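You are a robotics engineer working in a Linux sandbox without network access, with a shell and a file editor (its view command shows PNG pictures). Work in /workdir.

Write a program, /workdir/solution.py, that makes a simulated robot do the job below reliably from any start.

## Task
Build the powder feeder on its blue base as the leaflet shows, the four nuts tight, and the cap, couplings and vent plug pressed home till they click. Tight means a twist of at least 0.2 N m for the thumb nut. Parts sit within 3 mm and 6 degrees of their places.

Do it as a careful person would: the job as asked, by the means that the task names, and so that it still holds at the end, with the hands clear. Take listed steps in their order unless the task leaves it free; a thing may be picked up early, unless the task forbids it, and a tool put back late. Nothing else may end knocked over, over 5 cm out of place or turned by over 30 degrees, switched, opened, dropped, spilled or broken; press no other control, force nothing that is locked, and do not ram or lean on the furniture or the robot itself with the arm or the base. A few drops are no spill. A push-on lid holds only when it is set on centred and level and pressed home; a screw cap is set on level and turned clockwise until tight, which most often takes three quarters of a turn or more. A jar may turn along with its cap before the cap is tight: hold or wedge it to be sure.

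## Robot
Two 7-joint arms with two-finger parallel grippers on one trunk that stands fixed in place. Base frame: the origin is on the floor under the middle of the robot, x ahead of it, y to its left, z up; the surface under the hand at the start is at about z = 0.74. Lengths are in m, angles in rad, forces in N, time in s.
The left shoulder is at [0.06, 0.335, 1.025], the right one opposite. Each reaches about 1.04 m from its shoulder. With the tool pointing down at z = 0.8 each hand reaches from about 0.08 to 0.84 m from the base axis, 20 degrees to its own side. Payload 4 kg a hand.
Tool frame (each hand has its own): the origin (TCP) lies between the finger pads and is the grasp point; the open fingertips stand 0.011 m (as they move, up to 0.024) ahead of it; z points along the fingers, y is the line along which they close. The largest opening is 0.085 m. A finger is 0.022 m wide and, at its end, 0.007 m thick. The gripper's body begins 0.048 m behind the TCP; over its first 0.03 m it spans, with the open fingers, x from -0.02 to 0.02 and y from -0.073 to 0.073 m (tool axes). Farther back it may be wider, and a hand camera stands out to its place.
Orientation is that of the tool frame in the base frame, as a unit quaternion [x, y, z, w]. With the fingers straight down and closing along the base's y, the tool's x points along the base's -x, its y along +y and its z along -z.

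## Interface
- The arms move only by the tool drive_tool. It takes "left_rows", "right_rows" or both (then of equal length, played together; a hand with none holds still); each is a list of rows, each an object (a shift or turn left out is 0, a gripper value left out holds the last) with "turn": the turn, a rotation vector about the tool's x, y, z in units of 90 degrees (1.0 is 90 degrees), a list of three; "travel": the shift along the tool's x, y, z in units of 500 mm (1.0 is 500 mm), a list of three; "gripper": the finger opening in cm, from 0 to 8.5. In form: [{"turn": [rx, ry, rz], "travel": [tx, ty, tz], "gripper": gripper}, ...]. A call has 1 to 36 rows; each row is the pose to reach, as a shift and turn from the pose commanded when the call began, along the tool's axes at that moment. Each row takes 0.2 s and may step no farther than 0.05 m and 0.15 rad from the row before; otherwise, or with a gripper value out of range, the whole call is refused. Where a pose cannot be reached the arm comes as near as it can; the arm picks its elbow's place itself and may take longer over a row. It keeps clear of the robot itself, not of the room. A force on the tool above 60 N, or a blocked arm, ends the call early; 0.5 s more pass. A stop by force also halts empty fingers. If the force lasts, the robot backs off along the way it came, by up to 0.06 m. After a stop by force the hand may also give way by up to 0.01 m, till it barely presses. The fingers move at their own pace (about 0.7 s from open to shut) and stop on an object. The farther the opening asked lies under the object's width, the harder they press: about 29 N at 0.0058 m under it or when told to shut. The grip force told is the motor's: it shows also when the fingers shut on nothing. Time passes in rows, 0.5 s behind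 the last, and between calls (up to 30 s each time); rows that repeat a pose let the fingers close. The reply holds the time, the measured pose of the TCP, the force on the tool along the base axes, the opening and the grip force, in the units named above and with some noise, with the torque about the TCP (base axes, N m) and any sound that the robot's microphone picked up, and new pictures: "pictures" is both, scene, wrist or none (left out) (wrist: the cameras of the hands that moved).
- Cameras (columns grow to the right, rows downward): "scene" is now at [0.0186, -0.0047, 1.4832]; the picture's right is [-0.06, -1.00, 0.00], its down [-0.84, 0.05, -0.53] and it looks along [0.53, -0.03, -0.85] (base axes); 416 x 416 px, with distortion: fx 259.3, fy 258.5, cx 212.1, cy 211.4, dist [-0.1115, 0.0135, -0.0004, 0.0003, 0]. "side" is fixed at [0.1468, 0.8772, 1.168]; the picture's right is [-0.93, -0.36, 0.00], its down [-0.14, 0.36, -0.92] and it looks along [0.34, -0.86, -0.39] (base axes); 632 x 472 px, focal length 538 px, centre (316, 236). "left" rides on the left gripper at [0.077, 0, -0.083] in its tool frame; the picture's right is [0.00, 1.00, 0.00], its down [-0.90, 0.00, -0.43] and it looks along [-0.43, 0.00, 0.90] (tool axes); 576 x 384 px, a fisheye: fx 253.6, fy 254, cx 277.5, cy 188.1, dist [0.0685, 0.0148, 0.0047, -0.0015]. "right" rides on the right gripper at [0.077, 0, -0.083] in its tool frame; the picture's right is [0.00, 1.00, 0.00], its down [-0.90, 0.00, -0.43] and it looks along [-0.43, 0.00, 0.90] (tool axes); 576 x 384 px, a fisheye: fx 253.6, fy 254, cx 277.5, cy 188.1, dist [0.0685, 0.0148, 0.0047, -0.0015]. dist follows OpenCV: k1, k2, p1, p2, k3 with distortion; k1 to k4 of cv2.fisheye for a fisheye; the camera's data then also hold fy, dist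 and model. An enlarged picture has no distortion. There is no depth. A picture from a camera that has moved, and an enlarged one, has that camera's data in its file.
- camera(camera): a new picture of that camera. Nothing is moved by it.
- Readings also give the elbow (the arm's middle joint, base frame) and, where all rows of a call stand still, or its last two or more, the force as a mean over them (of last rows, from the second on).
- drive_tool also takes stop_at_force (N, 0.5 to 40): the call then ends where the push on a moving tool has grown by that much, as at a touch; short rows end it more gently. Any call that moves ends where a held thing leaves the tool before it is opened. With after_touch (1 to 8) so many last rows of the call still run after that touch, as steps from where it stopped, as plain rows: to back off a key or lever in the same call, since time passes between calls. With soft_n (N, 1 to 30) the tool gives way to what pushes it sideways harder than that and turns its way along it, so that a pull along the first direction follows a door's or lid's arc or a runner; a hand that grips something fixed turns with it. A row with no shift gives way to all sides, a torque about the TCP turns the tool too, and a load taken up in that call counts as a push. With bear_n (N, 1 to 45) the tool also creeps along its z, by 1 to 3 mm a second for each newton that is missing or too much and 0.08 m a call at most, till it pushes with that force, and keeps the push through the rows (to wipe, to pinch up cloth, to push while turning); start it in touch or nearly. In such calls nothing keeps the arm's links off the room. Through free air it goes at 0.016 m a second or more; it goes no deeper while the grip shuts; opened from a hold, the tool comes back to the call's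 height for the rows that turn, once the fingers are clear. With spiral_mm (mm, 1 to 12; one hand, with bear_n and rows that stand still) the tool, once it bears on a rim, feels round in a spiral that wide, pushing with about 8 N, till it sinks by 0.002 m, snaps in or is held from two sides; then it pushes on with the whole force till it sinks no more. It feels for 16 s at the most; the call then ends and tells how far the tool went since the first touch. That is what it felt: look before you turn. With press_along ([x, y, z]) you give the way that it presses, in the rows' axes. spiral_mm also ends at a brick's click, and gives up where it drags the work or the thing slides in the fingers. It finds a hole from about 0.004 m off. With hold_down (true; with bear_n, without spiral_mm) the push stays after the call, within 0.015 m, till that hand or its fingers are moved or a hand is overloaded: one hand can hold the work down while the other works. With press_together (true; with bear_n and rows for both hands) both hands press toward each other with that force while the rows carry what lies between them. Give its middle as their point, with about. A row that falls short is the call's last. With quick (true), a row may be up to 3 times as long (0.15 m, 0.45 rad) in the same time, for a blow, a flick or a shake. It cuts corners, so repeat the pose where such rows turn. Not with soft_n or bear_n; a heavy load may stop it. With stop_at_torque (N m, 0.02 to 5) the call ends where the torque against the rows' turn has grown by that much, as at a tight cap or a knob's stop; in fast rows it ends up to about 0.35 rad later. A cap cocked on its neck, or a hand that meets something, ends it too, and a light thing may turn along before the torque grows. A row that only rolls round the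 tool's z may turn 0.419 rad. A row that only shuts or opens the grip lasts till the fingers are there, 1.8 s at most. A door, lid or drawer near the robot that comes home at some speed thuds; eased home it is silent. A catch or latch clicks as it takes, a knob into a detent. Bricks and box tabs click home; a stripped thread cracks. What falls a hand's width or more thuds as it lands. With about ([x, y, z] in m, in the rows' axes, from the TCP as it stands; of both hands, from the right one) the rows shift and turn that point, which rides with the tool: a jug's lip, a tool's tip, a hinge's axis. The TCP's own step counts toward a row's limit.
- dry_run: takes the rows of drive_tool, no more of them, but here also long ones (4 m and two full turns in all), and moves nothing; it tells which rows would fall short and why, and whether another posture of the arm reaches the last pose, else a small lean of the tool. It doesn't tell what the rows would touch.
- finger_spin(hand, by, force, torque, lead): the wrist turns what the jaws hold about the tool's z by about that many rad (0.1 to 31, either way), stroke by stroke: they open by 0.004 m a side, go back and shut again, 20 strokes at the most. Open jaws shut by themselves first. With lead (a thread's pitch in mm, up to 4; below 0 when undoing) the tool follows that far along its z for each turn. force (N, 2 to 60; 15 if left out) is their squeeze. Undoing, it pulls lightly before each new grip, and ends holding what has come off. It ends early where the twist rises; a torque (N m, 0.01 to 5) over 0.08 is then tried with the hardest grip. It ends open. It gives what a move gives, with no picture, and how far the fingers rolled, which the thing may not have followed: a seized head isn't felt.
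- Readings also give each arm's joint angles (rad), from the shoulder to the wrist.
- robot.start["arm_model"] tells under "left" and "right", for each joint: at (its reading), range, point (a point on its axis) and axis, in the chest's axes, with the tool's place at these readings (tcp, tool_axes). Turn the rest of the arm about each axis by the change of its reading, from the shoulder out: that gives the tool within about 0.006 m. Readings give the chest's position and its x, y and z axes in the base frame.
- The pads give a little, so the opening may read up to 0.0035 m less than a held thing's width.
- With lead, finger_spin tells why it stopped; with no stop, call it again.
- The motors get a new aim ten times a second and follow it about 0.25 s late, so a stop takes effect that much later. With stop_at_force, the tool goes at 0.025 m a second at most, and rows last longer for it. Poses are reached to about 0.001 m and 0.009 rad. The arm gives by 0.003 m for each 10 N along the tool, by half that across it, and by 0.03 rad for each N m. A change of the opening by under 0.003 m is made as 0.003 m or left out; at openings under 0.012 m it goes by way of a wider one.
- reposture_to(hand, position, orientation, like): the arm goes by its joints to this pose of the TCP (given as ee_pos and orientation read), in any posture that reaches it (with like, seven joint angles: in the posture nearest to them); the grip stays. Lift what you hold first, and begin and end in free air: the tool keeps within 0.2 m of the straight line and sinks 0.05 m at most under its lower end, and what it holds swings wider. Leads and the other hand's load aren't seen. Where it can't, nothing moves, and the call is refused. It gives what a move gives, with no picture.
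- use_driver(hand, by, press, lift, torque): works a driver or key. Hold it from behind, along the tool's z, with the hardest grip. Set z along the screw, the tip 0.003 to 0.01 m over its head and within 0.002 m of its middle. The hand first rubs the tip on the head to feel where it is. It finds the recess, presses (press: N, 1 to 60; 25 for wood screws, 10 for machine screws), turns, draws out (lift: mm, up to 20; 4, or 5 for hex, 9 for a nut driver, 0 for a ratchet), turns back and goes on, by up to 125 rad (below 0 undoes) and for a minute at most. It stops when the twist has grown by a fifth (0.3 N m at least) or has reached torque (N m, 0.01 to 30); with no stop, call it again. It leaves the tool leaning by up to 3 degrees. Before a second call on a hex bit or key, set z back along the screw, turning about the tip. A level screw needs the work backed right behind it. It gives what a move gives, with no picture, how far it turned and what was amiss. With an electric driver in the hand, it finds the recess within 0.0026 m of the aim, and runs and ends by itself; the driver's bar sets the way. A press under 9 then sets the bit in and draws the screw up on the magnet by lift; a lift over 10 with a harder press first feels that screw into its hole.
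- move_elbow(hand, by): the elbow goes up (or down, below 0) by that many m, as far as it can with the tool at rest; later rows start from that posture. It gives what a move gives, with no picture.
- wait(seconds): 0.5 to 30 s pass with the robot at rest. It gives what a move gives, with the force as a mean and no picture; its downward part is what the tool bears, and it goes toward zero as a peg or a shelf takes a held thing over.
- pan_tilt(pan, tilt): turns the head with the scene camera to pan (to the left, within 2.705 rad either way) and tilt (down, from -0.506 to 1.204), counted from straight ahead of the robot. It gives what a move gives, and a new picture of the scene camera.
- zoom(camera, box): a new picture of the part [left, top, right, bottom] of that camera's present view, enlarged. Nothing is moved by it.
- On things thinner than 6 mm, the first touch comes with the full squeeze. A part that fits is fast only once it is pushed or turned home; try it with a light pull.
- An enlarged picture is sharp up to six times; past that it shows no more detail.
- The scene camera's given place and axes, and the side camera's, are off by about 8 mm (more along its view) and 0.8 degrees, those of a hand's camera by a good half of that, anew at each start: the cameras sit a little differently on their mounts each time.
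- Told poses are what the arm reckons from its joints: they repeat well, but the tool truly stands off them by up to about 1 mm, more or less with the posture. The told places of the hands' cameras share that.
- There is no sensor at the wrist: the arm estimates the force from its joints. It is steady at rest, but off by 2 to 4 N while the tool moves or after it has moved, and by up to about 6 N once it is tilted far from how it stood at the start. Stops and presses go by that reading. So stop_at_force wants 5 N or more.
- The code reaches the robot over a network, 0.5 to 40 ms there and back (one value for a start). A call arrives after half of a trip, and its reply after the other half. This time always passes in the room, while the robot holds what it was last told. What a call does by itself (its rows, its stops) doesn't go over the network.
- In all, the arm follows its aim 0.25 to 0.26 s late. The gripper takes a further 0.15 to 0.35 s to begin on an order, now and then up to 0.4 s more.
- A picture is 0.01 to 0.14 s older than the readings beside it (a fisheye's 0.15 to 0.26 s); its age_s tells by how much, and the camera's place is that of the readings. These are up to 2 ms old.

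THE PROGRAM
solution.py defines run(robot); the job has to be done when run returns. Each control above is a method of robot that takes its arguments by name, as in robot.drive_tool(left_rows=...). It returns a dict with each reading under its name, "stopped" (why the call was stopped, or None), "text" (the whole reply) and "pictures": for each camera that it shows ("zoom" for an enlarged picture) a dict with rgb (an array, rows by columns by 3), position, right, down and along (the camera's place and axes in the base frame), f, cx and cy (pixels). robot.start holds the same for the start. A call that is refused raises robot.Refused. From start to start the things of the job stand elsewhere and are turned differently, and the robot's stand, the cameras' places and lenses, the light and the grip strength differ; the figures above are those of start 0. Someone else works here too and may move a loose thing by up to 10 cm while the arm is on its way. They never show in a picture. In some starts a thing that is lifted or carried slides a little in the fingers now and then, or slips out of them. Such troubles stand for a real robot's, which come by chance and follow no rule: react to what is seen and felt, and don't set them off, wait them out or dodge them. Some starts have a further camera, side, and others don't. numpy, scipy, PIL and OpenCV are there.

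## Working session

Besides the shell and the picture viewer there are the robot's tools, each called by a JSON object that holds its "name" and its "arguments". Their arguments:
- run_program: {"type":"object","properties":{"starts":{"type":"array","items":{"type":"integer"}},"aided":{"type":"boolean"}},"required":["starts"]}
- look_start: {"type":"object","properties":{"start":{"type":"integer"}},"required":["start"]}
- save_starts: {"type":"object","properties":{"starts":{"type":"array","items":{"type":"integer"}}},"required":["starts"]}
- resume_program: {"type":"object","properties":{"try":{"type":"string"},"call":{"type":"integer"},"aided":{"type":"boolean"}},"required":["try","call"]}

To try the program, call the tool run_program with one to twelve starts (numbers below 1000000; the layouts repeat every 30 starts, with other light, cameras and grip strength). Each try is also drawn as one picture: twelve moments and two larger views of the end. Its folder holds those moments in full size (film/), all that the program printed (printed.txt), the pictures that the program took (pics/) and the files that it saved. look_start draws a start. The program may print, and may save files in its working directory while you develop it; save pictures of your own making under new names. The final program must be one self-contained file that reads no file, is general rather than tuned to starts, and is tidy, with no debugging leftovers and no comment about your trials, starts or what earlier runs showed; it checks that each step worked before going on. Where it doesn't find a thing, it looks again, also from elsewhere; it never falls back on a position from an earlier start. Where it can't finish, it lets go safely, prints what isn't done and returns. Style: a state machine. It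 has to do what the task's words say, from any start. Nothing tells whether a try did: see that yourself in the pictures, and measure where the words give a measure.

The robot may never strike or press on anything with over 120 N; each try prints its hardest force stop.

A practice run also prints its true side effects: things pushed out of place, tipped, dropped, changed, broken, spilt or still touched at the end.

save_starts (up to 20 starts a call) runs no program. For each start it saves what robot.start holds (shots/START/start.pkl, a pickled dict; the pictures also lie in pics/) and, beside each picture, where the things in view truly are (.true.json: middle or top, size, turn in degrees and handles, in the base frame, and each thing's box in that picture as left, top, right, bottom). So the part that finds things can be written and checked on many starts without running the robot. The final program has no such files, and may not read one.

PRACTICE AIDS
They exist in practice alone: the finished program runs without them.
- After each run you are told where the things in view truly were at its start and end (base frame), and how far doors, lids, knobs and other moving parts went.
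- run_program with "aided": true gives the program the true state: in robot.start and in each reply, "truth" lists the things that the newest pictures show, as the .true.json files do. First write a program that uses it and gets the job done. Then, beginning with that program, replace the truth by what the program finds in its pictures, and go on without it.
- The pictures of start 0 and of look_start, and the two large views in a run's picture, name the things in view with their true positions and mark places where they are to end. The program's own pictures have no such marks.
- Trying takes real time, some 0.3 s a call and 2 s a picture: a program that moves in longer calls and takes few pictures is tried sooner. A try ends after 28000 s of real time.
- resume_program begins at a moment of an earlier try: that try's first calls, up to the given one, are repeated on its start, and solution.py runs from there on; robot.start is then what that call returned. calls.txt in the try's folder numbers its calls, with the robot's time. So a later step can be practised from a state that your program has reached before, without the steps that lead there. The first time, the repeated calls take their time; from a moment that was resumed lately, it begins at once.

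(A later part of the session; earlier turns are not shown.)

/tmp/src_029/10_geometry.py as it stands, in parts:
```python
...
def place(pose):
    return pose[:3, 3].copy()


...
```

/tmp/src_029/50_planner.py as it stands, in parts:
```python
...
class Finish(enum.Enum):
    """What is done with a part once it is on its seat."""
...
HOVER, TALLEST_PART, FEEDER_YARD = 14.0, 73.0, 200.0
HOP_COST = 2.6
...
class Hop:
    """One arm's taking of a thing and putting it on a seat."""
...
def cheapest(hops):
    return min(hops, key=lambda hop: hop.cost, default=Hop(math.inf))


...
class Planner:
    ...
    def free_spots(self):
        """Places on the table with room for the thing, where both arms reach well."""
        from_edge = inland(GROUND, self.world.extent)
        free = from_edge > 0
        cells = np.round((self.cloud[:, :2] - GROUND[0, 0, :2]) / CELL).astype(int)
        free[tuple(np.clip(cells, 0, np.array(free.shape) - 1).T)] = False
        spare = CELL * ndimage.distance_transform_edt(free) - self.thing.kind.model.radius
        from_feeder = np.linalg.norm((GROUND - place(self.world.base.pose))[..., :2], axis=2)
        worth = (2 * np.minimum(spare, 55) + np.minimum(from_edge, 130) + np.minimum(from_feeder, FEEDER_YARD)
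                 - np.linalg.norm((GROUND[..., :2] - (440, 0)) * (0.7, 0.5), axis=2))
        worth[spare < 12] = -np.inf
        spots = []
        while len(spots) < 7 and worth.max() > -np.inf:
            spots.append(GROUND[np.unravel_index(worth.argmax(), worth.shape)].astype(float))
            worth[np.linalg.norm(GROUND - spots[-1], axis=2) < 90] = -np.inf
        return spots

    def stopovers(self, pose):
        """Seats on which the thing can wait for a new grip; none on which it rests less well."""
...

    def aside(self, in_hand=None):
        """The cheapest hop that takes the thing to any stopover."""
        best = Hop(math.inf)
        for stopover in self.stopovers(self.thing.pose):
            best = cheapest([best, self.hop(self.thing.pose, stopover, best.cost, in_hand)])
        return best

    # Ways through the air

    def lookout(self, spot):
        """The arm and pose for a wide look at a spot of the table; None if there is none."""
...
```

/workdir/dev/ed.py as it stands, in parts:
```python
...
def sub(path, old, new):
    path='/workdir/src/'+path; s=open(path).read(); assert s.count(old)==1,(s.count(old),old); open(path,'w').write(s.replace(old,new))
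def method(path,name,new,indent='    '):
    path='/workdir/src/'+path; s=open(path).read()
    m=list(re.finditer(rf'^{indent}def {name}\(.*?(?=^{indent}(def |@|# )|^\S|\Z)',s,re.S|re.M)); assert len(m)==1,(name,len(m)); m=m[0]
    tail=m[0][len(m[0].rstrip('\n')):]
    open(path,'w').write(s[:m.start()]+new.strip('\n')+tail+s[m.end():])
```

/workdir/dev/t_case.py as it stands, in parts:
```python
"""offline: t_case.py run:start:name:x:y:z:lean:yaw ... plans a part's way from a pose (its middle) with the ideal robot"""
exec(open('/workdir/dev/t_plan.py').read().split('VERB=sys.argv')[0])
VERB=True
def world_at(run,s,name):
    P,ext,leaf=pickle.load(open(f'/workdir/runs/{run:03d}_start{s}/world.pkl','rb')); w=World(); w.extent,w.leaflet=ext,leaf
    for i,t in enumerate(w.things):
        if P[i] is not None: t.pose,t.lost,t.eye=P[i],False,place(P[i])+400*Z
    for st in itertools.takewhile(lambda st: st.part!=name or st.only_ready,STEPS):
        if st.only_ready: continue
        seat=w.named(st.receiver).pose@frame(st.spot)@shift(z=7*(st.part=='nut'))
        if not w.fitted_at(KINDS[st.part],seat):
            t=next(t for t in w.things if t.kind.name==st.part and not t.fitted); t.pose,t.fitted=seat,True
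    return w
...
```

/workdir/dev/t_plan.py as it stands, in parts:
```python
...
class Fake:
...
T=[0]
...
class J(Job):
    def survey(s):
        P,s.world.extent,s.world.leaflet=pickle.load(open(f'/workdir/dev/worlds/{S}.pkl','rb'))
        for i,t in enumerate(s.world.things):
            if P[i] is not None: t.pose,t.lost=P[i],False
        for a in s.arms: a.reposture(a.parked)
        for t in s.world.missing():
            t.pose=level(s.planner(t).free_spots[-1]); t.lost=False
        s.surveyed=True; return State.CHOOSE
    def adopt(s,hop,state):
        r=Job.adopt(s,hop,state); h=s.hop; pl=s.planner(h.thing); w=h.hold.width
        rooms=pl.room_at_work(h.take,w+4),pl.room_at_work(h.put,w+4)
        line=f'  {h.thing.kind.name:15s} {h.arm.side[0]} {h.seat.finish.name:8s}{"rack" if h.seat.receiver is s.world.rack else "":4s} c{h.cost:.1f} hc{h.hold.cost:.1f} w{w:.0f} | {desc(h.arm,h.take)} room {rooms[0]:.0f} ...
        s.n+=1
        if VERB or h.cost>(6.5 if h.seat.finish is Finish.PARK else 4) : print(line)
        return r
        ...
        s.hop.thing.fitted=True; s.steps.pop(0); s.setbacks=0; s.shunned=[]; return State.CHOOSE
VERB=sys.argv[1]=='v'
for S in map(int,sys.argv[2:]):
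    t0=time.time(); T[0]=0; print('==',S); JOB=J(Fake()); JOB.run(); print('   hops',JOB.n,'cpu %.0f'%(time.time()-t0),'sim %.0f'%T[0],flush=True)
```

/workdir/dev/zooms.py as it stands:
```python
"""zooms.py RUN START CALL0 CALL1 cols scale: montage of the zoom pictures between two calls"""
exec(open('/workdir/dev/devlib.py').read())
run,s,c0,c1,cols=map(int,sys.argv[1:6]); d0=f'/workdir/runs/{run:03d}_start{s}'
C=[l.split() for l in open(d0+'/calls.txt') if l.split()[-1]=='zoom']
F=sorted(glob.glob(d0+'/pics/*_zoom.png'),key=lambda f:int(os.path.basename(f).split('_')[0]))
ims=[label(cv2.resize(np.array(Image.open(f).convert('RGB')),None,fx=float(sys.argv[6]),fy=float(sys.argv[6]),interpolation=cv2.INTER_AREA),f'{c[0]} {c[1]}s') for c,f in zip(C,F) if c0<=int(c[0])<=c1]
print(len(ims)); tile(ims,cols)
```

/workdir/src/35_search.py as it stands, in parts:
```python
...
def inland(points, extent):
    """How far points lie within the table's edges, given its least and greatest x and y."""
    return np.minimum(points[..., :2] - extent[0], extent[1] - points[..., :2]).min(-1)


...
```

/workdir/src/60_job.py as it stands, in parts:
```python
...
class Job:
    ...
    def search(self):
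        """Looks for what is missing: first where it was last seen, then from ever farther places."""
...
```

View /tmp/m1.png

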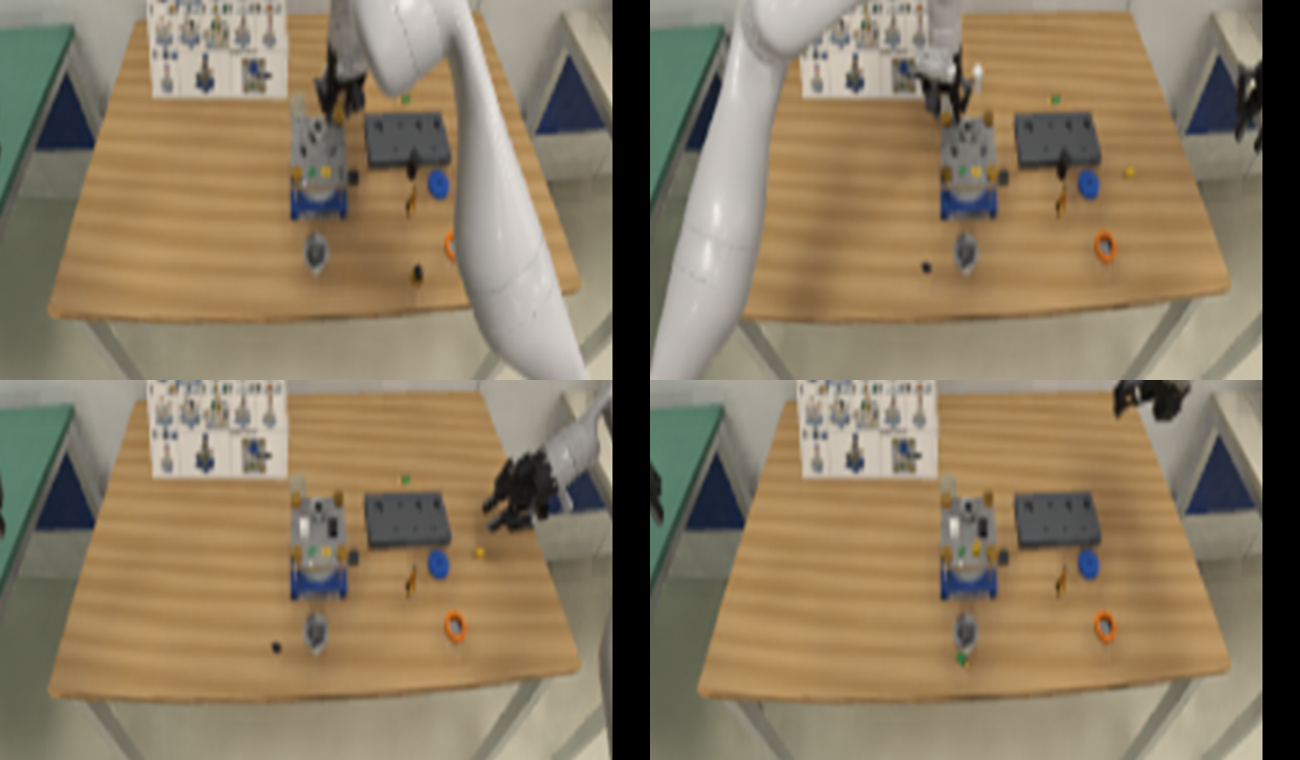

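View /tmp/m.png

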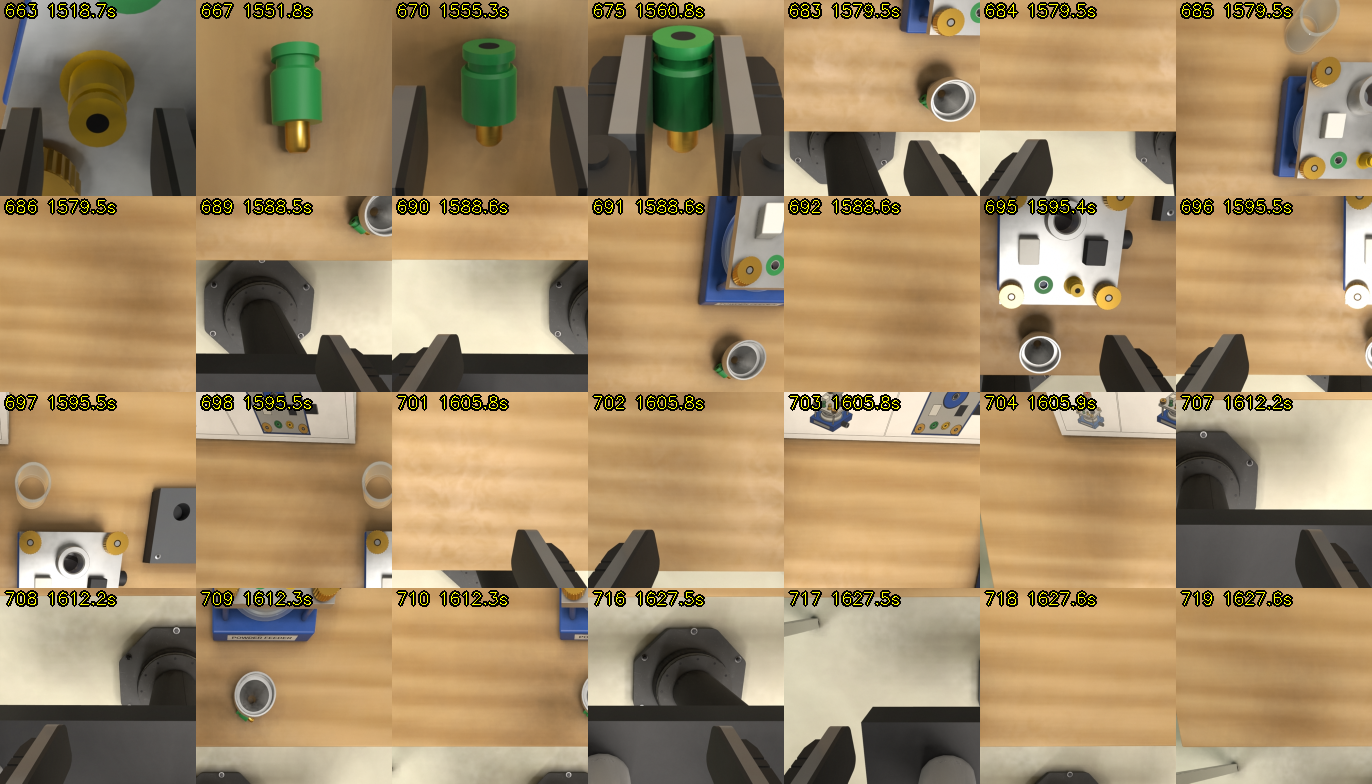

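```bash
cd /workdir; cat > /tmp/t9.py <<'EOF'
import glob,re,numpy as np
rows=[]
num=r'(-?[\d.]+(?:e[+-]\d+)?)'
for f in sorted(glob.glob('/workdir/runs/02[34]_start*/log.txt')):
    L=open(f).read().split('\n'); part=None
    for i,l in enumerate(L):
        if m:=re.search(r'>> (.+?) [lr] (PARK|SET|CLICK|RUN_DOWN|SCREW)',l): part=m[1]
        if m:=re.search(r'DROP at row (\d+) \[ *'+num+' +'+num+' +'+num,l):
            p=np.array([float(m[k]) for k in (2,3,4)]); land=None
            for l2 in L[i+1:]:
                if 'DROP at' in l2 or 'GAVE UP' in l2: break
                if (m2:=re.search(r'found '+part+r' ([\d.]+) \[ *'+num+' +'+num+' +'+num,l2)) and float(m2[1])>.55:
                    land=np.array([float(m2[k]) for k in (2,3,4)]); break
            rows.append((part,p[2]-740,np.nan if land is None else np.linalg.norm((land-p)[:2]),f.split('/')[3]))
print(len(rows))
h=np.array([r[1] for r in rows]); d=np.array([r[2] for r in rows])
for a,b in((0,70),(70,100),(100,130),(130,160),(160,200),(200,400)):
    k=(h>=a)&(h<b); x=d[k]; 
    print(a,b,k.sum(),'nan',np.isnan(x).sum(),'dist',np.nanpercentile(x,[25,50,75,90,100]).round() if np.isfinite(x).any() else '')
for n in sorted({r[0] for r in rows}):
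    print(n,sorted((round(r[1]),-1 if np.isnan(r[2]) else round(r[2])) for r in rows if r[0]==n))
EOF
python /tmp/t9.py; python dev/zooms.py 29 128 60 100 6 0.36;  awk '$2>95 && $2<150 {printf "%s:%s:%s ", $1,$2,substr($4,1,1)}' runs/029_start128/calls.txt
```

```text
203
0 70 3 nan 2 dist [59. 59. 59. 59. 59.]
70 100 9 nan 1 dist [ 31.  84. 122. 142. 180.]
100 130 8 nan 2 dist [ 30.  52.  94. 141. 178.]
130 160 30 nan 6 dist [ 56.  91. 136. 182. 378.]
160 200 85 nan 19 dist [ 56.  80. 106. 172. 838.]
200 400 68 nan 13 dist [ 52.  77. 124. 198. 329.]
black shoe [(194, 106), (205, 87), (230, 162), (231, -1), (232, 17), (233, 38), (234, 130)]
cap [(131, 151), (140, 89), (149, 97), (152, 89), (167, 184), (171, 67), (176, 60), (192, 29), (193, 35)]
chamber ring [(128, 27), (136, -1), (162, 838), (189, -1), (191, 138), (196, -1), (220, -1), (220, 53), (220, 200), (221, 19), (221, 39), (221, 77), (221, 106), (221, 115), (222, 66), (222, 112), (222, 114), (228, 329)]
cover [(53, -1), (145, 57), (153, 46), (166, 33), (167, 46), (168, 39), (168, 39), (174, 87), (179, 33), (183, 125), (196, 95), (197, -1), (200, 73), (200, 93), (202, -1), (202, 83), (208, -1)]
disc [(161, 66), (162, 92), (164, -1), (167, -1), (171, 66), (178, 109), (196, 17), (196, 65), (197, 105), (198, 93), (218, 48)]
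funnel [(166, 160), (186, 39), (198, 68), (199, 39), (203, -1), (224, 31), (225, 48), (227, -1), (230, 118)]
glide ring [(143, 66), (146, 183), (154, 83), (155, 54), (156, 80), (188, 81), (188, 96), (188, 110), (189, 28), (190, 68)]
green coupling [(93, -1), (98, 126), (116, 42), (117, -1), (140, 42), (152, -1), (152, -1), (152, 130), (152, 206), (154, 93), (174, -1), (175, 71), (175, 503), (176, 75), (178, 72), (192, 115)]
lid [(193, -1), (208, 147), (226, 51), (233, 128), (286, 58), (292, 57)]
nut [(70, -1), (103, -1), (136, 378), (138, 180), (149, 95), (154, -1), (166, 80), (167, -1), (168, -1), (168, 35), (168, 86), (169, 101), (170, -1), (170, 72), (171, 79), (172, 92), (179, 155), (180, 184), (182, -1), (183, 54), (184, -1), (185, -1), (185, 98), (186, 189), (186, 278), (189, -1), (189, -1), (189, -1), (189, 156), (192, -1), (192, 77), (192, 211), (194, 87), (198, -1)]
sieve [(159, 131), (181, 34), (214, 126), (226, -1), (227, 12), (228, -1), (240, 96), (242, 229), (254, 36), (260, 111), (279, 73), (283, 50)]
sight tube [(196, 58), (199, 55), (200, -1), (209, -1), (236, 217), (242, -1), (246, 80), (252, 75)]
stirrer [(134, 53), (198, 51), (205, 60), (226, 103), (228, -1), (242, 153), (247, 31), (247, 36), (248, 214), (249, 47)]
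vent plug [(79, 23), (84, 22), (97, 121), (106, 104), (108, 178), (117, 62), (118, 18), (136, -1), (151, 32), (173, 90), (174, 78), (286, 75), (291, 123)]
white shoe [(181, 25), (194, 87), (232, 124), (233, 72), (233, 195), (234, -1), (234, 66), (234, 71), (234, 71), (234, 262)]
yellow coupling [(63, 59), (86, 113), (88, 56), (91, 33), (98, 180), (133, -1), (134, 13), (152, 107), (154, 152), (175, 66), (175, 136), (176, 90), (183, -1)]
16
82:112.9:d 83:119.1:d 84:120.5:d 85:123.2:r 86:124.6:d 87:125.6:w 88:125.6:z 89:127.9:d 90:128.9:w 91:128.9:z 92:130.3:d 93:131.6:d 94:133.4:d 95:134.4:w 96:134.4:z 97:135.6:d 98:137.4:d 99:138.7:d 100:139.8:d 101:145.4:d 102:147.9:d 103:148.9:w 104:148.9:z 105:148.9:z 106:148.9:z 107:149.0:z 
```

```bash
cd /workdir && ls dev/worlds | tr '\n' ' '; cat > /tmp/e6.py <<'EOF'
exec(open('/workdir/dev/ed.py').read())
f='50_planner.py'
method(f,'aside','''
    def aside(self, in_hand=None):
        """The cheapest hop that takes the thing to any stopover; off the table, by choice into a socket."""
        best = Hop(math.inf)
        for stopover in self.stopovers(self.thing.pose):
            extra = 2 * HOP_COST * (self.thing.kind.tippy and not stopover.receiver and not in_hand)
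            hop = self.hop(self.thing.pose, stopover, best.cost - extra, in_hand)
            best = cheapest([best, replace(hop, cost=hop.cost + extra)])
        return best
''')
sub(f,'''        """Places on the table with room for the thing, where both arms reach well."""''','''        """Places well within the table with room for the thing, where both arms reach well."""''')
sub(f,'''        worth = (2 * np.minimum(spare, 55) + np.minimum(from_edge, 130) + np.minimum(from_feeder, FEEDER_YARD)''',
'''        worth = (2 * np.minimum(spare, 55) + 2 * np.minimum(from_edge, 130) + np.minimum(from_feeder, FEEDER_YARD)''')
sub(f,'''        worth[spare < 12] = -np.inf''','''        worth[(spare < 12) | (from_edge < 80)] = -np.inf''')
EOF
python /tmp/e6.py
cat > dev/t_plan2.py <<'EOF'
"""offline: t_plan on logged surveys; args v|q RUN:START ...; prints PARK hops"""
src=open('/workdir/dev/t_plan.py').read().split('VERB=sys.argv')[0]
src=src.replace("open(f'/workdir/dev/worlds/{S}.pkl','rb')","open(S,'rb')").replace("t.pose,t.lost=P[i],False","t.pose,t.lost,t.eye=P[i],False,place(P[i])+400*Z")
src=src.replace("if VERB or h.cost>(6.5 if h.seat.finish is Finish.PARK else 4) : print(line)",
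 "if VERB or h.seat.finish is Finish.PARK and (h.seat.receiver is None or h.cost>7 or s.steps[0].part!=h.thing.kind.name) or h.seat.finish is not Finish.PARK and h.cost>4: print(line, place(h.seat.pose)[:2].round(), 'edge %.0f'%inland(place(h.seat.pose),s.world.extent), '['+s.steps[0].part+']')")
exec(src)
VERB=sys.argv[1]=='v'
for a in sys.argv[2:]:
    run,s=map(int,a.split(':')); S=f'/workdir/runs/{run:03d}_start{s}/world.pkl'
    t0=time.time(); T[0]=0; print('==',a,'layout',s%30); JOB=J(Fake()); JOB.run(); print('   hops',JOB.n,'cpu %.0f'%(time.time()-t0),'sim %.0f'%T[0],flush=True)
EOF
ls runs/*/world.pkl | sed 's/runs.0//; s/_start/:/; s/.world.pkl//' | tr '\n' ' '; echo; (timeout 560 python dev/t_plan2.py q 28:123 28:118 > /tmp/a.txt 2>&1 & timeout 560 python dev/t_plan2.py q 28:101 28:112 > /tmp/b.txt 2>&1; wait); cat /tmp/a.txt /tmp/b.txt
```

```text
1.jpg 1.pkl 10.jpg 10.pkl 11.jpg 11.pkl 12.jpg 12.pkl 13.jpg 13.pkl 14.jpg 14.pkl 15.jpg 15.pkl 16.jpg 16.pkl 17.jpg 17.pkl 18.jpg 18.pkl 19.jpg 19.pkl 2.jpg 2.pkl 20.jpg 20.pkl 21.jpg 21.pkl 22.jpg 22.pkl 23.jpg 23.pkl 25.jpg 25.pkl 3.jpg 3.pkl 4.jpg 4.pkl 5.jpg 5.pkl 6.jpg 6.pkl 7.jpg 7.pkl 8.jpg 8.pkl 9.jpg 9.pkl 17:11 17:12 17:14 17:17 17:2 17:21 17:3 17:4 17:5 17:6 17:7 19:31 19:32 19:33 19:34 19:35 19:36 19:37 19:38 19:41 19:42 19:44 19:51 20:41 21:24 21:26 21:27 21:28 21:29 21:30 21:39 21:40 21:43 21:50 21:52 21:81 23:60 23:61 23:62 23:63 23:64 23:65 23:66 23:67 23:68 23:69 23:70 23:71 24:72 24:73 24:74 24:75 24:76 24:77 24:78 24:79 24:80 24:81 24:82 24:83 26:100 26:101 26:102 26:103 26:105 26:107 26:109 26:110 27:112 27:123 28:101 28:112 28:118 28:123 
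== 28:123 layout 3
  vent plug       r PARK         c5.3 hc0.1 w18 | d434 t-18 s0.04 room 23 | d616 t-18 s0.00 room 23 [450.  54.] edge 96 [nut]
  green coupling  r PARK         c8.4 hc0.1 w16 | d693 t18 s0.45 room 12 | d647 t18 s0.00 room 25 [573. 135.] edge 219 [green coupling]
  vent plug       r PARK         c7.9 hc0.0 w18 | d584 t-10 s0.00 room 15 | d485 t-10 s0.14 room 17 [ 493. -213.] edge 139 [vent plug]
The feeder is built.
   hops 32 cpu 89 sim 825
== 28:118 layout 28
  vent plug       r PARK    rack c2.6 hc0.3 w18 | d425 t-25 s0.00 room 9 | d677 t65 s0.62 room 13 [ 623. -226.] edge 272 [nut]
  yellow coupling r PARK         c7.9 hc0.1 w16 | d678 t18 s0.25 room 25 | d666 t18 s0.06 room 25 [562. 214.] edge 211 [yellow coupling]
  green coupling  r PARK         c11.3 hc2.2 w32 | d682 t-0 s0.31 room 6 | d435 t-0 s0.52 room 25 [ 479. -354.] edge 128 [green coupling]
The feeder is built.
   hops 31 cpu 82 sim 817
== 28:101 layout 11
  nut             r PARK         c3.1 hc0.1 w28 | d354 t-18 s0.29 room 12 | d667 t-18 s0.08 room 25 [414. 111.] edge 210 [nut]
  yellow coupling r PARK    rack c3.4 hc0.8 w16 | d340 t-45 s0.37 room 25 | d508 t45 s0.76 room 25 [ 474. -272.] edge 270 [nut]
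  green coupling  r PARK    rack c7.5 hc0.6 w16 | d656 t-37 s0.23 room 25 | d527 t53 s0.83 room 25 [ 474. -272.] edge 270 [green coupling]
  vent plug       r PARK         c7.6 hc0.1 w18 | d375 t-25 s0.21 room 25 | d618 t-25 s0.04 room 25 [347.  68.] edge 143 [vent plug]
The feeder is built.
   hops 31 cpu 62 sim 789
== 28:112 layout 22
  green coupling  l PARK         c9.7 hc2.2 w32 | d703 t0 s0.59 room 5 | d637 t0 s0.00 room 18 [568. -37.] edge 166 [glide ring]
  nut             r PARK         c2.8 hc0.0 w28 | d514 t0 s0.19 room 25 | d585 t0 s0.00 room 24 [519.  21.] edge 117 [nut]
  green coupling  l PARK         c8.4 hc0.0 w16 | d625 t0 s0.00 room 25 | d536 t0 s0.10 room 14 [519.  29.] edge 117 [green coupling]
  vent plug       l PARK         c8.1 hc0.0 w18 | d618 t10 s0.06 room 17 | d494 t10 s0.25 room 25 [531. 313.] edge 129 [vent plug]
The feeder is built.
   hops 33 cpu 104 sim 906
```

```bash
cd /workdir && ls -la && cmp solution.py runs/029_start153/solution.py && echo same; diff -r /tmp/src_029 src; wc -l solution.py
```

```text
total 184
drwxr-xr-x   9 agent agent   4096 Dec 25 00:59 .
drwxr-xr-x  22 root  root    4096 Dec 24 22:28 ..
drwx------   3 agent agent   4096 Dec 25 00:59 .config
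drwxr-xr-x   3 agent agent   4096 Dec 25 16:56 dev
drwxr-xr-x   2 agent agent   4096 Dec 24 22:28 pics
drwxr-xr-x 152 agent agent   4096 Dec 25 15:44 runs
drwxr-xr-x  32 agent agent   4096 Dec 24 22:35 shots
-rw-r--r--   1 agent agent 134998 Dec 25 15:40 solution.py
drwxr-xr-x   2 agent agent   4096 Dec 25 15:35 src
drwxr-xr-x   3 agent agent   4096 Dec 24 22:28 start0
same
diff -r /tmp/src_029/50_planner.py src/50_planner.py
248c248
<         """Places on the table with room for the thing, where both arms reach well."""
---
>         """Places well within the table with room for the thing, where both arms reach well."""
255c255
<         worth = (2 * np.minimum(spare, 55) + np.minimum(from_edge, 130) + np.minimum(from_feeder, FEEDER_YARD)
---
>         worth = (2 * np.minimum(spare, 55) + 2 * np.minimum(from_edge, 130) + np.minimum(from_feeder, FEEDER_YARD)
257c257
<         worth[spare < 12] = -np.inf
---
>         worth[(spare < 12) | (from_edge < 80)] = -np.inf
286c286
<         """The cheapest hop that takes the thing to any stopover."""
---
>         """The cheapest hop that takes the thing to any stopover; off the table, by choice into a socket."""
289c289,291
<             best = cheapest([best, self.hop(self.thing.pose, stopover, best.cost, in_hand)])
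---
>             extra = 2 * HOP_COST * (self.thing.kind.tippy and not stopover.receiver and not in_hand)
>             hop = self.hop(self.thing.pose, stopover, best.cost - extra, in_hand)
>             best = cheapest([best, replace(hop, cost=hop.cost + extra)])
2770 solution.py
```

```bash
cd /workdir && wc -l src/* && cat src/10_geometry.py src/25_parts.py
```

```text
   294 src/10_geometry.py
   131 src/20_models.py
    91 src/25_parts.py
   333 src/30_vision.py
   582 src/35_search.py
   254 src/40_arm.py
   380 src/50_planner.py
   707 src/60_job.py
  2772 total
"""Assembles the powder feeder on its blue base.

Lengths are in mm and poses are 4x4 matrices in the robot's base frame. Parts are
found and measured by fitting their edge models to pictures of the hand cameras.
"""
import enum
import functools
import itertools
import math
from dataclasses import dataclass, field, replace

import cv2
import numpy as np
from scipy import ndimage
from scipy.spatial import KDTree
from scipy.spatial.transform import Rotation

# ---------------------------------------------------------------------------
# Geometry
# ---------------------------------------------------------------------------

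X, Y, Z = np.eye(3)
DEG = math.pi / 180


def unit(v):
    v = np.asarray(v, float)
    return v / (np.linalg.norm(v, axis=-1, keepdims=True) + 1e-12)


def dot(a, b):
    return np.sum(a * b, axis=-1)


def frame(position=(0, 0, 0), axes=None):
    pose = np.eye(4)
    pose[:3, 3] = position
    if axes is not None:
        pose[:3, :3] = axes
    return pose


def shift(x=0.0, y=0.0, z=0.0):
    return frame((x, y, z))


def turn(vector):
    return frame(axes=cv2.Rodrigues(np.asarray(vector, float))[0])


def turn_z(angle):
    return turn(Z * angle)


def turn_y(angle):
    return turn(Y * angle)


def rotvec(pose):
    return Rotation.from_matrix(pose[:3, :3]).as_rotvec()


def inverse(pose):
    back = pose[:3, :3].T
    return frame(-back @ pose[:3, 3], back)


def apply(pose, points):
    return np.asarray(points, float) @ pose[:3, :3].T + pose[:3, 3]


def place(pose):
    return pose[:3, 3].copy()


def heading(pose):
    return math.atan2(pose[1, 0], pose[0, 0])


def bearing(angle):
    return np.array([math.cos(angle), math.sin(angle), 0.0])


def angle_between(a, b):
    return math.acos(float(np.clip(unit(a) @ unit(b), -1, 1)))


def swing(a, b):
    """The shortest turn that takes direction a to direction b."""
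    return turn(unit(np.cross(a, b)) * angle_between(a, b))


def level(position, yaw=0.0):
    return frame(position) @ turn_z(yaw)


def raised(pose, height):
    return shift(z=height) @ pose


def apart(a, b):
    """How far two poses differ; a turn counts as 100 mm to the radian."""
    change = inverse(a) @ b
    return np.linalg.norm(place(change)) + 100 * np.linalg.norm(rotvec(change))


# ---------------------------------------------------------------------------
# Solids and their edges
# ---------------------------------------------------------------------------


def circle(centre, radius, step, fewest=24):
    count = int(np.clip(2 * math.pi * radius / step, fewest, 200))
    a = (np.arange(count) + 0.5) * 2 * math.pi / count
    cos, sin, zero = np.cos(a), np.sin(a), np.zeros(count)
    return centre + radius * np.stack([cos, sin, zero], 1), np.stack([-sin, cos, zero], 1)


def segment(a, b, step):
    length = np.linalg.norm(b - a)
    count = int(np.clip(length / step, 1, 60))
    t = (np.arange(count)[:, None] + 0.75) / (count + 0.5)
    return a + t * (b - a), np.tile((b - a) / length, (count, 1))


class Lathe:
    """A solid of revolution. Its (radius, height) profile runs upward on the outside."""

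    def __init__(self, profile, paint, at=(0, 0, 0), axes=None, clear=False):
        self.profile = np.array(profile, float)
        self.paint, self.clear = paint, clear
        self.pose = frame(at, axes)
        self.back = inverse(self.pose)
        self.faces = [(a, b) for a, b in zip(self.profile, np.roll(self.profile, -1, 0))
                      if a[0] > 0 or b[0] > 0]

    def edges(self, eye, step):
        eye = apply(self.back, eye)
        found = [circle(Z * z, r, step) for r, z in self.profile if r > 0]
        for (r0, z0), (r1, z1) in self.faces:
            if z1 - z0 < 2:
                continue
            cos = (r0 + (r1 - r0) / (z1 - z0) * (eye[2] - z0)) / (math.hypot(*eye[:2]) + 1e-9)
            if abs(cos) < 0.97:
                for side in (-1, 1):
                    out = bearing(math.atan2(eye[1], eye[0]) + side * math.acos(cos))
                    found.append(segment((r0 + 0.02) * out + z0 * Z, (r1 + 0.02) * out + z1 * Z, step))
        return [(apply(self.pose, p), t @ self.pose[:3, :3].T) for p, t in found]

    def surface(self, step):
        rings = [circle(Z * z, r, step, fewest=3)[0] for a, b in self.faces
                 for r, z in np.linspace(a, b, math.ceil(np.linalg.norm(b - a) / step), endpoint=False)]
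        return apply(self.pose, np.vstack(rings))

    def hit(self, eye, rays):
        """How many ray lengths from the eye each ray first meets the solid."""
        eye, rays = apply(self.back, eye), rays @ self.back[:3, :3].T
        first = np.full(len(rays), np.inf)
        flat = rays[:, 0] ** 2 + rays[:, 1] ** 2
        mixed = rays[:, :2] @ eye[:2]
        off = eye[:2] @ eye[:2]
        with np.errstate(all="ignore"):
            for (r0, z0), (r1, z1) in self.faces:
                if z0 == z1:
                    t = (z0 - eye[2]) / rays[:, 2]
                    square = off + 2 * t * mixed + t * t * flat
                    inside = (square >= min(r0, r1) ** 2) & (square <= max(r0, r1) ** 2)
                    first = np.where(inside & (t > 0) & (t < first), t, first)
                    continue
                slope = (r1 - r0) / (z1 - z0)
                r, growth = r0 + slope * (eye[2] - z0), slope * rays[:, 2]
                a, b = flat - growth ** 2, mixed - r * growth
                root = np.sqrt(b * b - a * (off - r * r))
                for t in ((-b - root) / a, (-b + root) / a):
                    z = eye[2] + t * rays[:, 2]
                    inside = (z >= min(z0, z1)) & (z <= max(z0, z1))
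                    first = np.where(inside & (t > 0) & (t < first), t, first)
        return first

    def distance(self, points):
        """Distance of points from the solid, below 0 inside it."""
        p = apply(self.back, points)
        q = np.stack([np.hypot(p[:, 0], p[:, 1]), p[:, 2]], 1)
        nearest = np.full(len(q), np.inf)
        inside = np.zeros(len(q), bool)
        for a, b in self.faces:
            t = np.clip((q - a) @ (b - a) / ((b - a) @ (b - a)), 0, 1)
            nearest = np.minimum(nearest, np.linalg.norm(q - a - t[:, None] * (b - a), axis=1))
            if a[1] != b[1]:
                r = a[0] + (q[:, 1] - a[1]) * (b[0] - a[0]) / (b[1] - a[1])
                inside ^= ((a[1] > q[:, 1]) != (b[1] > q[:, 1])) & (q[:, 0] < r)
        return np.where(inside, -nearest, nearest)


class Block:
    """A box with x, y and z ranges; its edges are rounded by the given radius."""

    clear = False

    def __init__(self, x, y, z, paint, rounding=0.0):
        self.low, self.high = np.array([x, y, z], float).T
        self.paint, self.rounding = paint, rounding

    def edges(self, eye, step):
        found = []
        for along in range(3):
            i, j = (along + 1) % 3, (along + 2) % 3
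            for si, sj in itertools.product((-1, 1), repeat=2):
                a = self.low + self.rounding
                a[i] = (self.high if si > 0 else self.low)[i] - si * self.rounding
                a[j] = (self.high if sj > 0 else self.low)[j] - sj * self.rounding
                toward = np.array([si * (eye - a)[i], sj * (eye - a)[j]])
                if toward.max() <= 0:
                    continue
                normal = unit([1, 1] if toward.min() > 0 else np.abs(toward[::-1]))
                a[i] += si * normal[0] * self.rounding
                a[j] += sj * normal[1] * self.rounding
                b = a.copy()
                b[along] = self.high[along] - self.rounding
                found.append(segment(a, b, step))
        return found

    def surface(self, step):
        ticks = [np.linspace(a, b, math.ceil((b - a) / step) + 1) for a, b in zip(self.low, self.high)]
        points = np.stack(np.meshgrid(*ticks), -1).reshape(-1, 3)
        return points[self.distance(points) > -0.01]

    def hit(self, eye, rays):
        with np.errstate(all="ignore"):
            a = (self.low + self.rounding - eye) / rays
            b = (self.high - self.rounding - eye) / rays
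        enter, leave = np.minimum(a, b).max(1), np.maximum(a, b).min(1)
        return np.where((enter < leave) & (enter > 0), enter, np.inf)

    def distance(self, points):
        out = np.maximum(self.low - points, points - self.high)
        return np.linalg.norm(np.maximum(out, 0), axis=1) + np.minimum(out.max(1), 0)


class Model:
    """A rigid thing: solids, and the circles (x, y, z, r) and rectangles on their tops."""

    def __init__(self, solids, circles=(), slots=()):
        self.solids, self.circles, self.slots = solids, circles, slots
        self.corners = np.vstack([p for s in solids for side in (-1, 1)
                                  for p, _ in s.edges(side * np.full(3, 1e4), 2.0)])
        self.low, self.high = self.corners.min(0), self.corners.max(0)
        self.middle = (self.low + self.high) / 2
        self.radius = np.linalg.norm(self.corners - self.middle, axis=1).max()

    def skin(self):
        """Points all over the surface, and the paint at each."""
        step = np.clip(self.radius / 10, 2.5, 6)
        patches = [solid.surface(step) for solid in self.solids]
        paints = np.repeat([solid.paint for solid in self.solids], [len(patch) for patch in patches])
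        return np.vstack(patches), paints

    def edges(self, eye, step):
        """Points on the edges, their directions and the number of the edge of each."""
        found = [edge for solid in self.solids for edge in solid.edges(eye, step)]
        found += [circle(np.array(c[:3], float), c[3], step) for c in self.circles]
        for x, y, z, width, length in self.slots:
            corners = np.array([x, y, z]) + np.array(
                [[-1, -1, 0], [1, -1, 0], [1, 1, 0], [-1, 1, 0]]) * [width / 2, length / 2, 0]
            found += [segment(a, b, step) for a, b in zip(corners, np.roll(corners, -1, 0))]
        numbers = np.concatenate([np.full(len(p), k) for k, (p, _) in enumerate(found)])
        return np.vstack([p for p, _ in found]), np.vstack([t for _, t in found]), numbers

    def hit(self, eye, rays):
        first = np.full(len(rays), np.inf)
        for solid in self.solids:
            if not solid.clear:
                first = np.minimum(first, solid.hit(eye, rays))
        return first

    def distance(self, points):
        return np.min([solid.distance(points) for solid in self.solids], axis=0)


def hidden(eye, points, things):
    """Which points the things, (model, pose) pairs, hide from the eye."""
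    rays = points - eye
    length = np.linalg.norm(rays, axis=1)
    covered = np.zeros(len(points), bool)
    for model, pose in things:
        to_middle = apply(pose, model.middle) - eye
        along = rays @ to_middle / length
        near = ~covered & (to_middle @ to_middle - along ** 2 < model.radius ** 2)
        if near.any():
            back = inverse(pose)
            first = model.hit(apply(back, eye), rays[near] @ back[:3, :3].T)
            covered[near] = (1 - first) * length[near] > 0.25
    return covered


# ---------------------------------------------------------------------------
# How the parts rest and how they are held
# ---------------------------------------------------------------------------


@dataclass(frozen=True)
class Grip:
    """A line along which the fingers may close on a part.

    It runs through the point (0, offset, height) along the part's y axis, turned by spin; a round part turns with it.
    The fingertips stay above floor. A rough grip is only good for shifting the part on the table.
    """

    width: float
    height: float
    floor: float
    offset: float = 0.0
    spin: float = 0.0
    rough: bool = False


def all_round(width, height, floor, offset=0.0):
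    return tuple(Grip(width, height, floor, offset, spin * DEG) for spin in range(0, 360, 15))


@dataclass(frozen=True, eq=False)
class Kind:
    """A kind of thing. It fits its place in so many turns about its axis; 0 stands for any.

    leans are the angles from upright at which it can also rest; sockets are its places in the rack.
    """

    name: str
    model: Model
    paint: str
    turns: int = 0
    grips: tuple = ()
    leans: tuple = ()
    sockets: tuple = ()

    @property
    def tippy(self):
        """Whether it needs a socket to stand safely."""
        return bool(self.sockets)

    @property
    def flat(self):
        """Whether it is low and small enough to hide under another part."""
        return self.model.high[2] < 21 and self.model.radius < 35

    def rests(self):
        """Its poses on a level surface through the origin, the upright one first."""
        found = []
        for lean in (0, *self.leans):
            for spin in [grip.spin for grip in self.grips] if lean % 180 and self.turns else (0,):
                pose = turn_y(lean * DEG) @ turn_z(-spin)
                found.append(frame(-apply(pose, self.model.middle) * [1, 1, 0]
                                   - Z * apply(pose, self.model.corners)[:, 2].min()) @ pose)
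        return found


def rack_socket(x, y, depth):
    return shift(x, y, RACK_TOP - depth)


STEM_SOCKETS = tuple(rack_socket(-32, y, 9) for y in (-68, -14, 40))
COVER_GRIPS = tuple(Grip(40, 22, 12, 30, spin * DEG, rough=spin != 0) for spin in range(0, 180, 15))
SHOE_GRIPS = (Grip(28, 48.5, 43), Grip(22, 48.5, 43, spin=90 * DEG))

KINDS = {kind.name: kind for kind in [
    Kind("rack", RACK, "slate", 1),
    Kind("base", BASE, "blue", 1),
    Kind("cover", COVER, "metal", 1, COVER_GRIPS),
    Kind("disc", DISC, "metal", 4, all_round(27, 13, 7.5)),
    Kind("chamber ring", CHAMBER_RING, "clear", 0, all_round(5.4, 40, 28, offset=55.1), (90,)),
    Kind("lid", LID, "blue", 0, all_round(56, 14.5, 9.5), (90, 180)),
    Kind("sieve", SIEVE, "orange", 0, all_round(52, 15.5, 11.5), (90, 180)),
    Kind("funnel", FUNNEL, "metal", 0, all_round(58, 49, 40), (67, 180), (rack_socket(22, 78, 19),)),
    Kind("glide ring", GLIDE_RING, "white", 0, all_round(44, 5.5, 1.5), (90,)),
    Kind("sight tube", SIGHT_TUBE, "clear", 0, all_round(50, 43, 30), (90,)),
    Kind("white shoe", shoe("white"), "white", 2, SHOE_GRIPS, (85, 180)),
    Kind("black shoe", shoe("black"), "black", 2, SHOE_GRIPS, (85, 180)),
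    Kind("stirrer", STIRRER, "brass", 0, all_round(12, 66, 58), (99,), (rack_socket(22, 14, 10),)),
    Kind("green coupling", coupling("green"), "green", 0, all_round(16, 19, 11.5), (90, 180), STEM_SOCKETS),
    Kind("yellow coupling", coupling("yellow"), "yellow", 0, all_round(16, 19, 11.5), (90, 180), STEM_SOCKETS),
    Kind("nut", NUT, "brass", 0, all_round(27.6, 8.5, 3), (90, 180)),
    Kind("cap", CAP, "red", 0, all_round(18, 7.5, 2), (90, 180)),
    Kind("vent plug", VENT_PLUG, "black", 0, all_round(18, 15.5, 11), (90, 180), STEM_SOCKETS)]}
```

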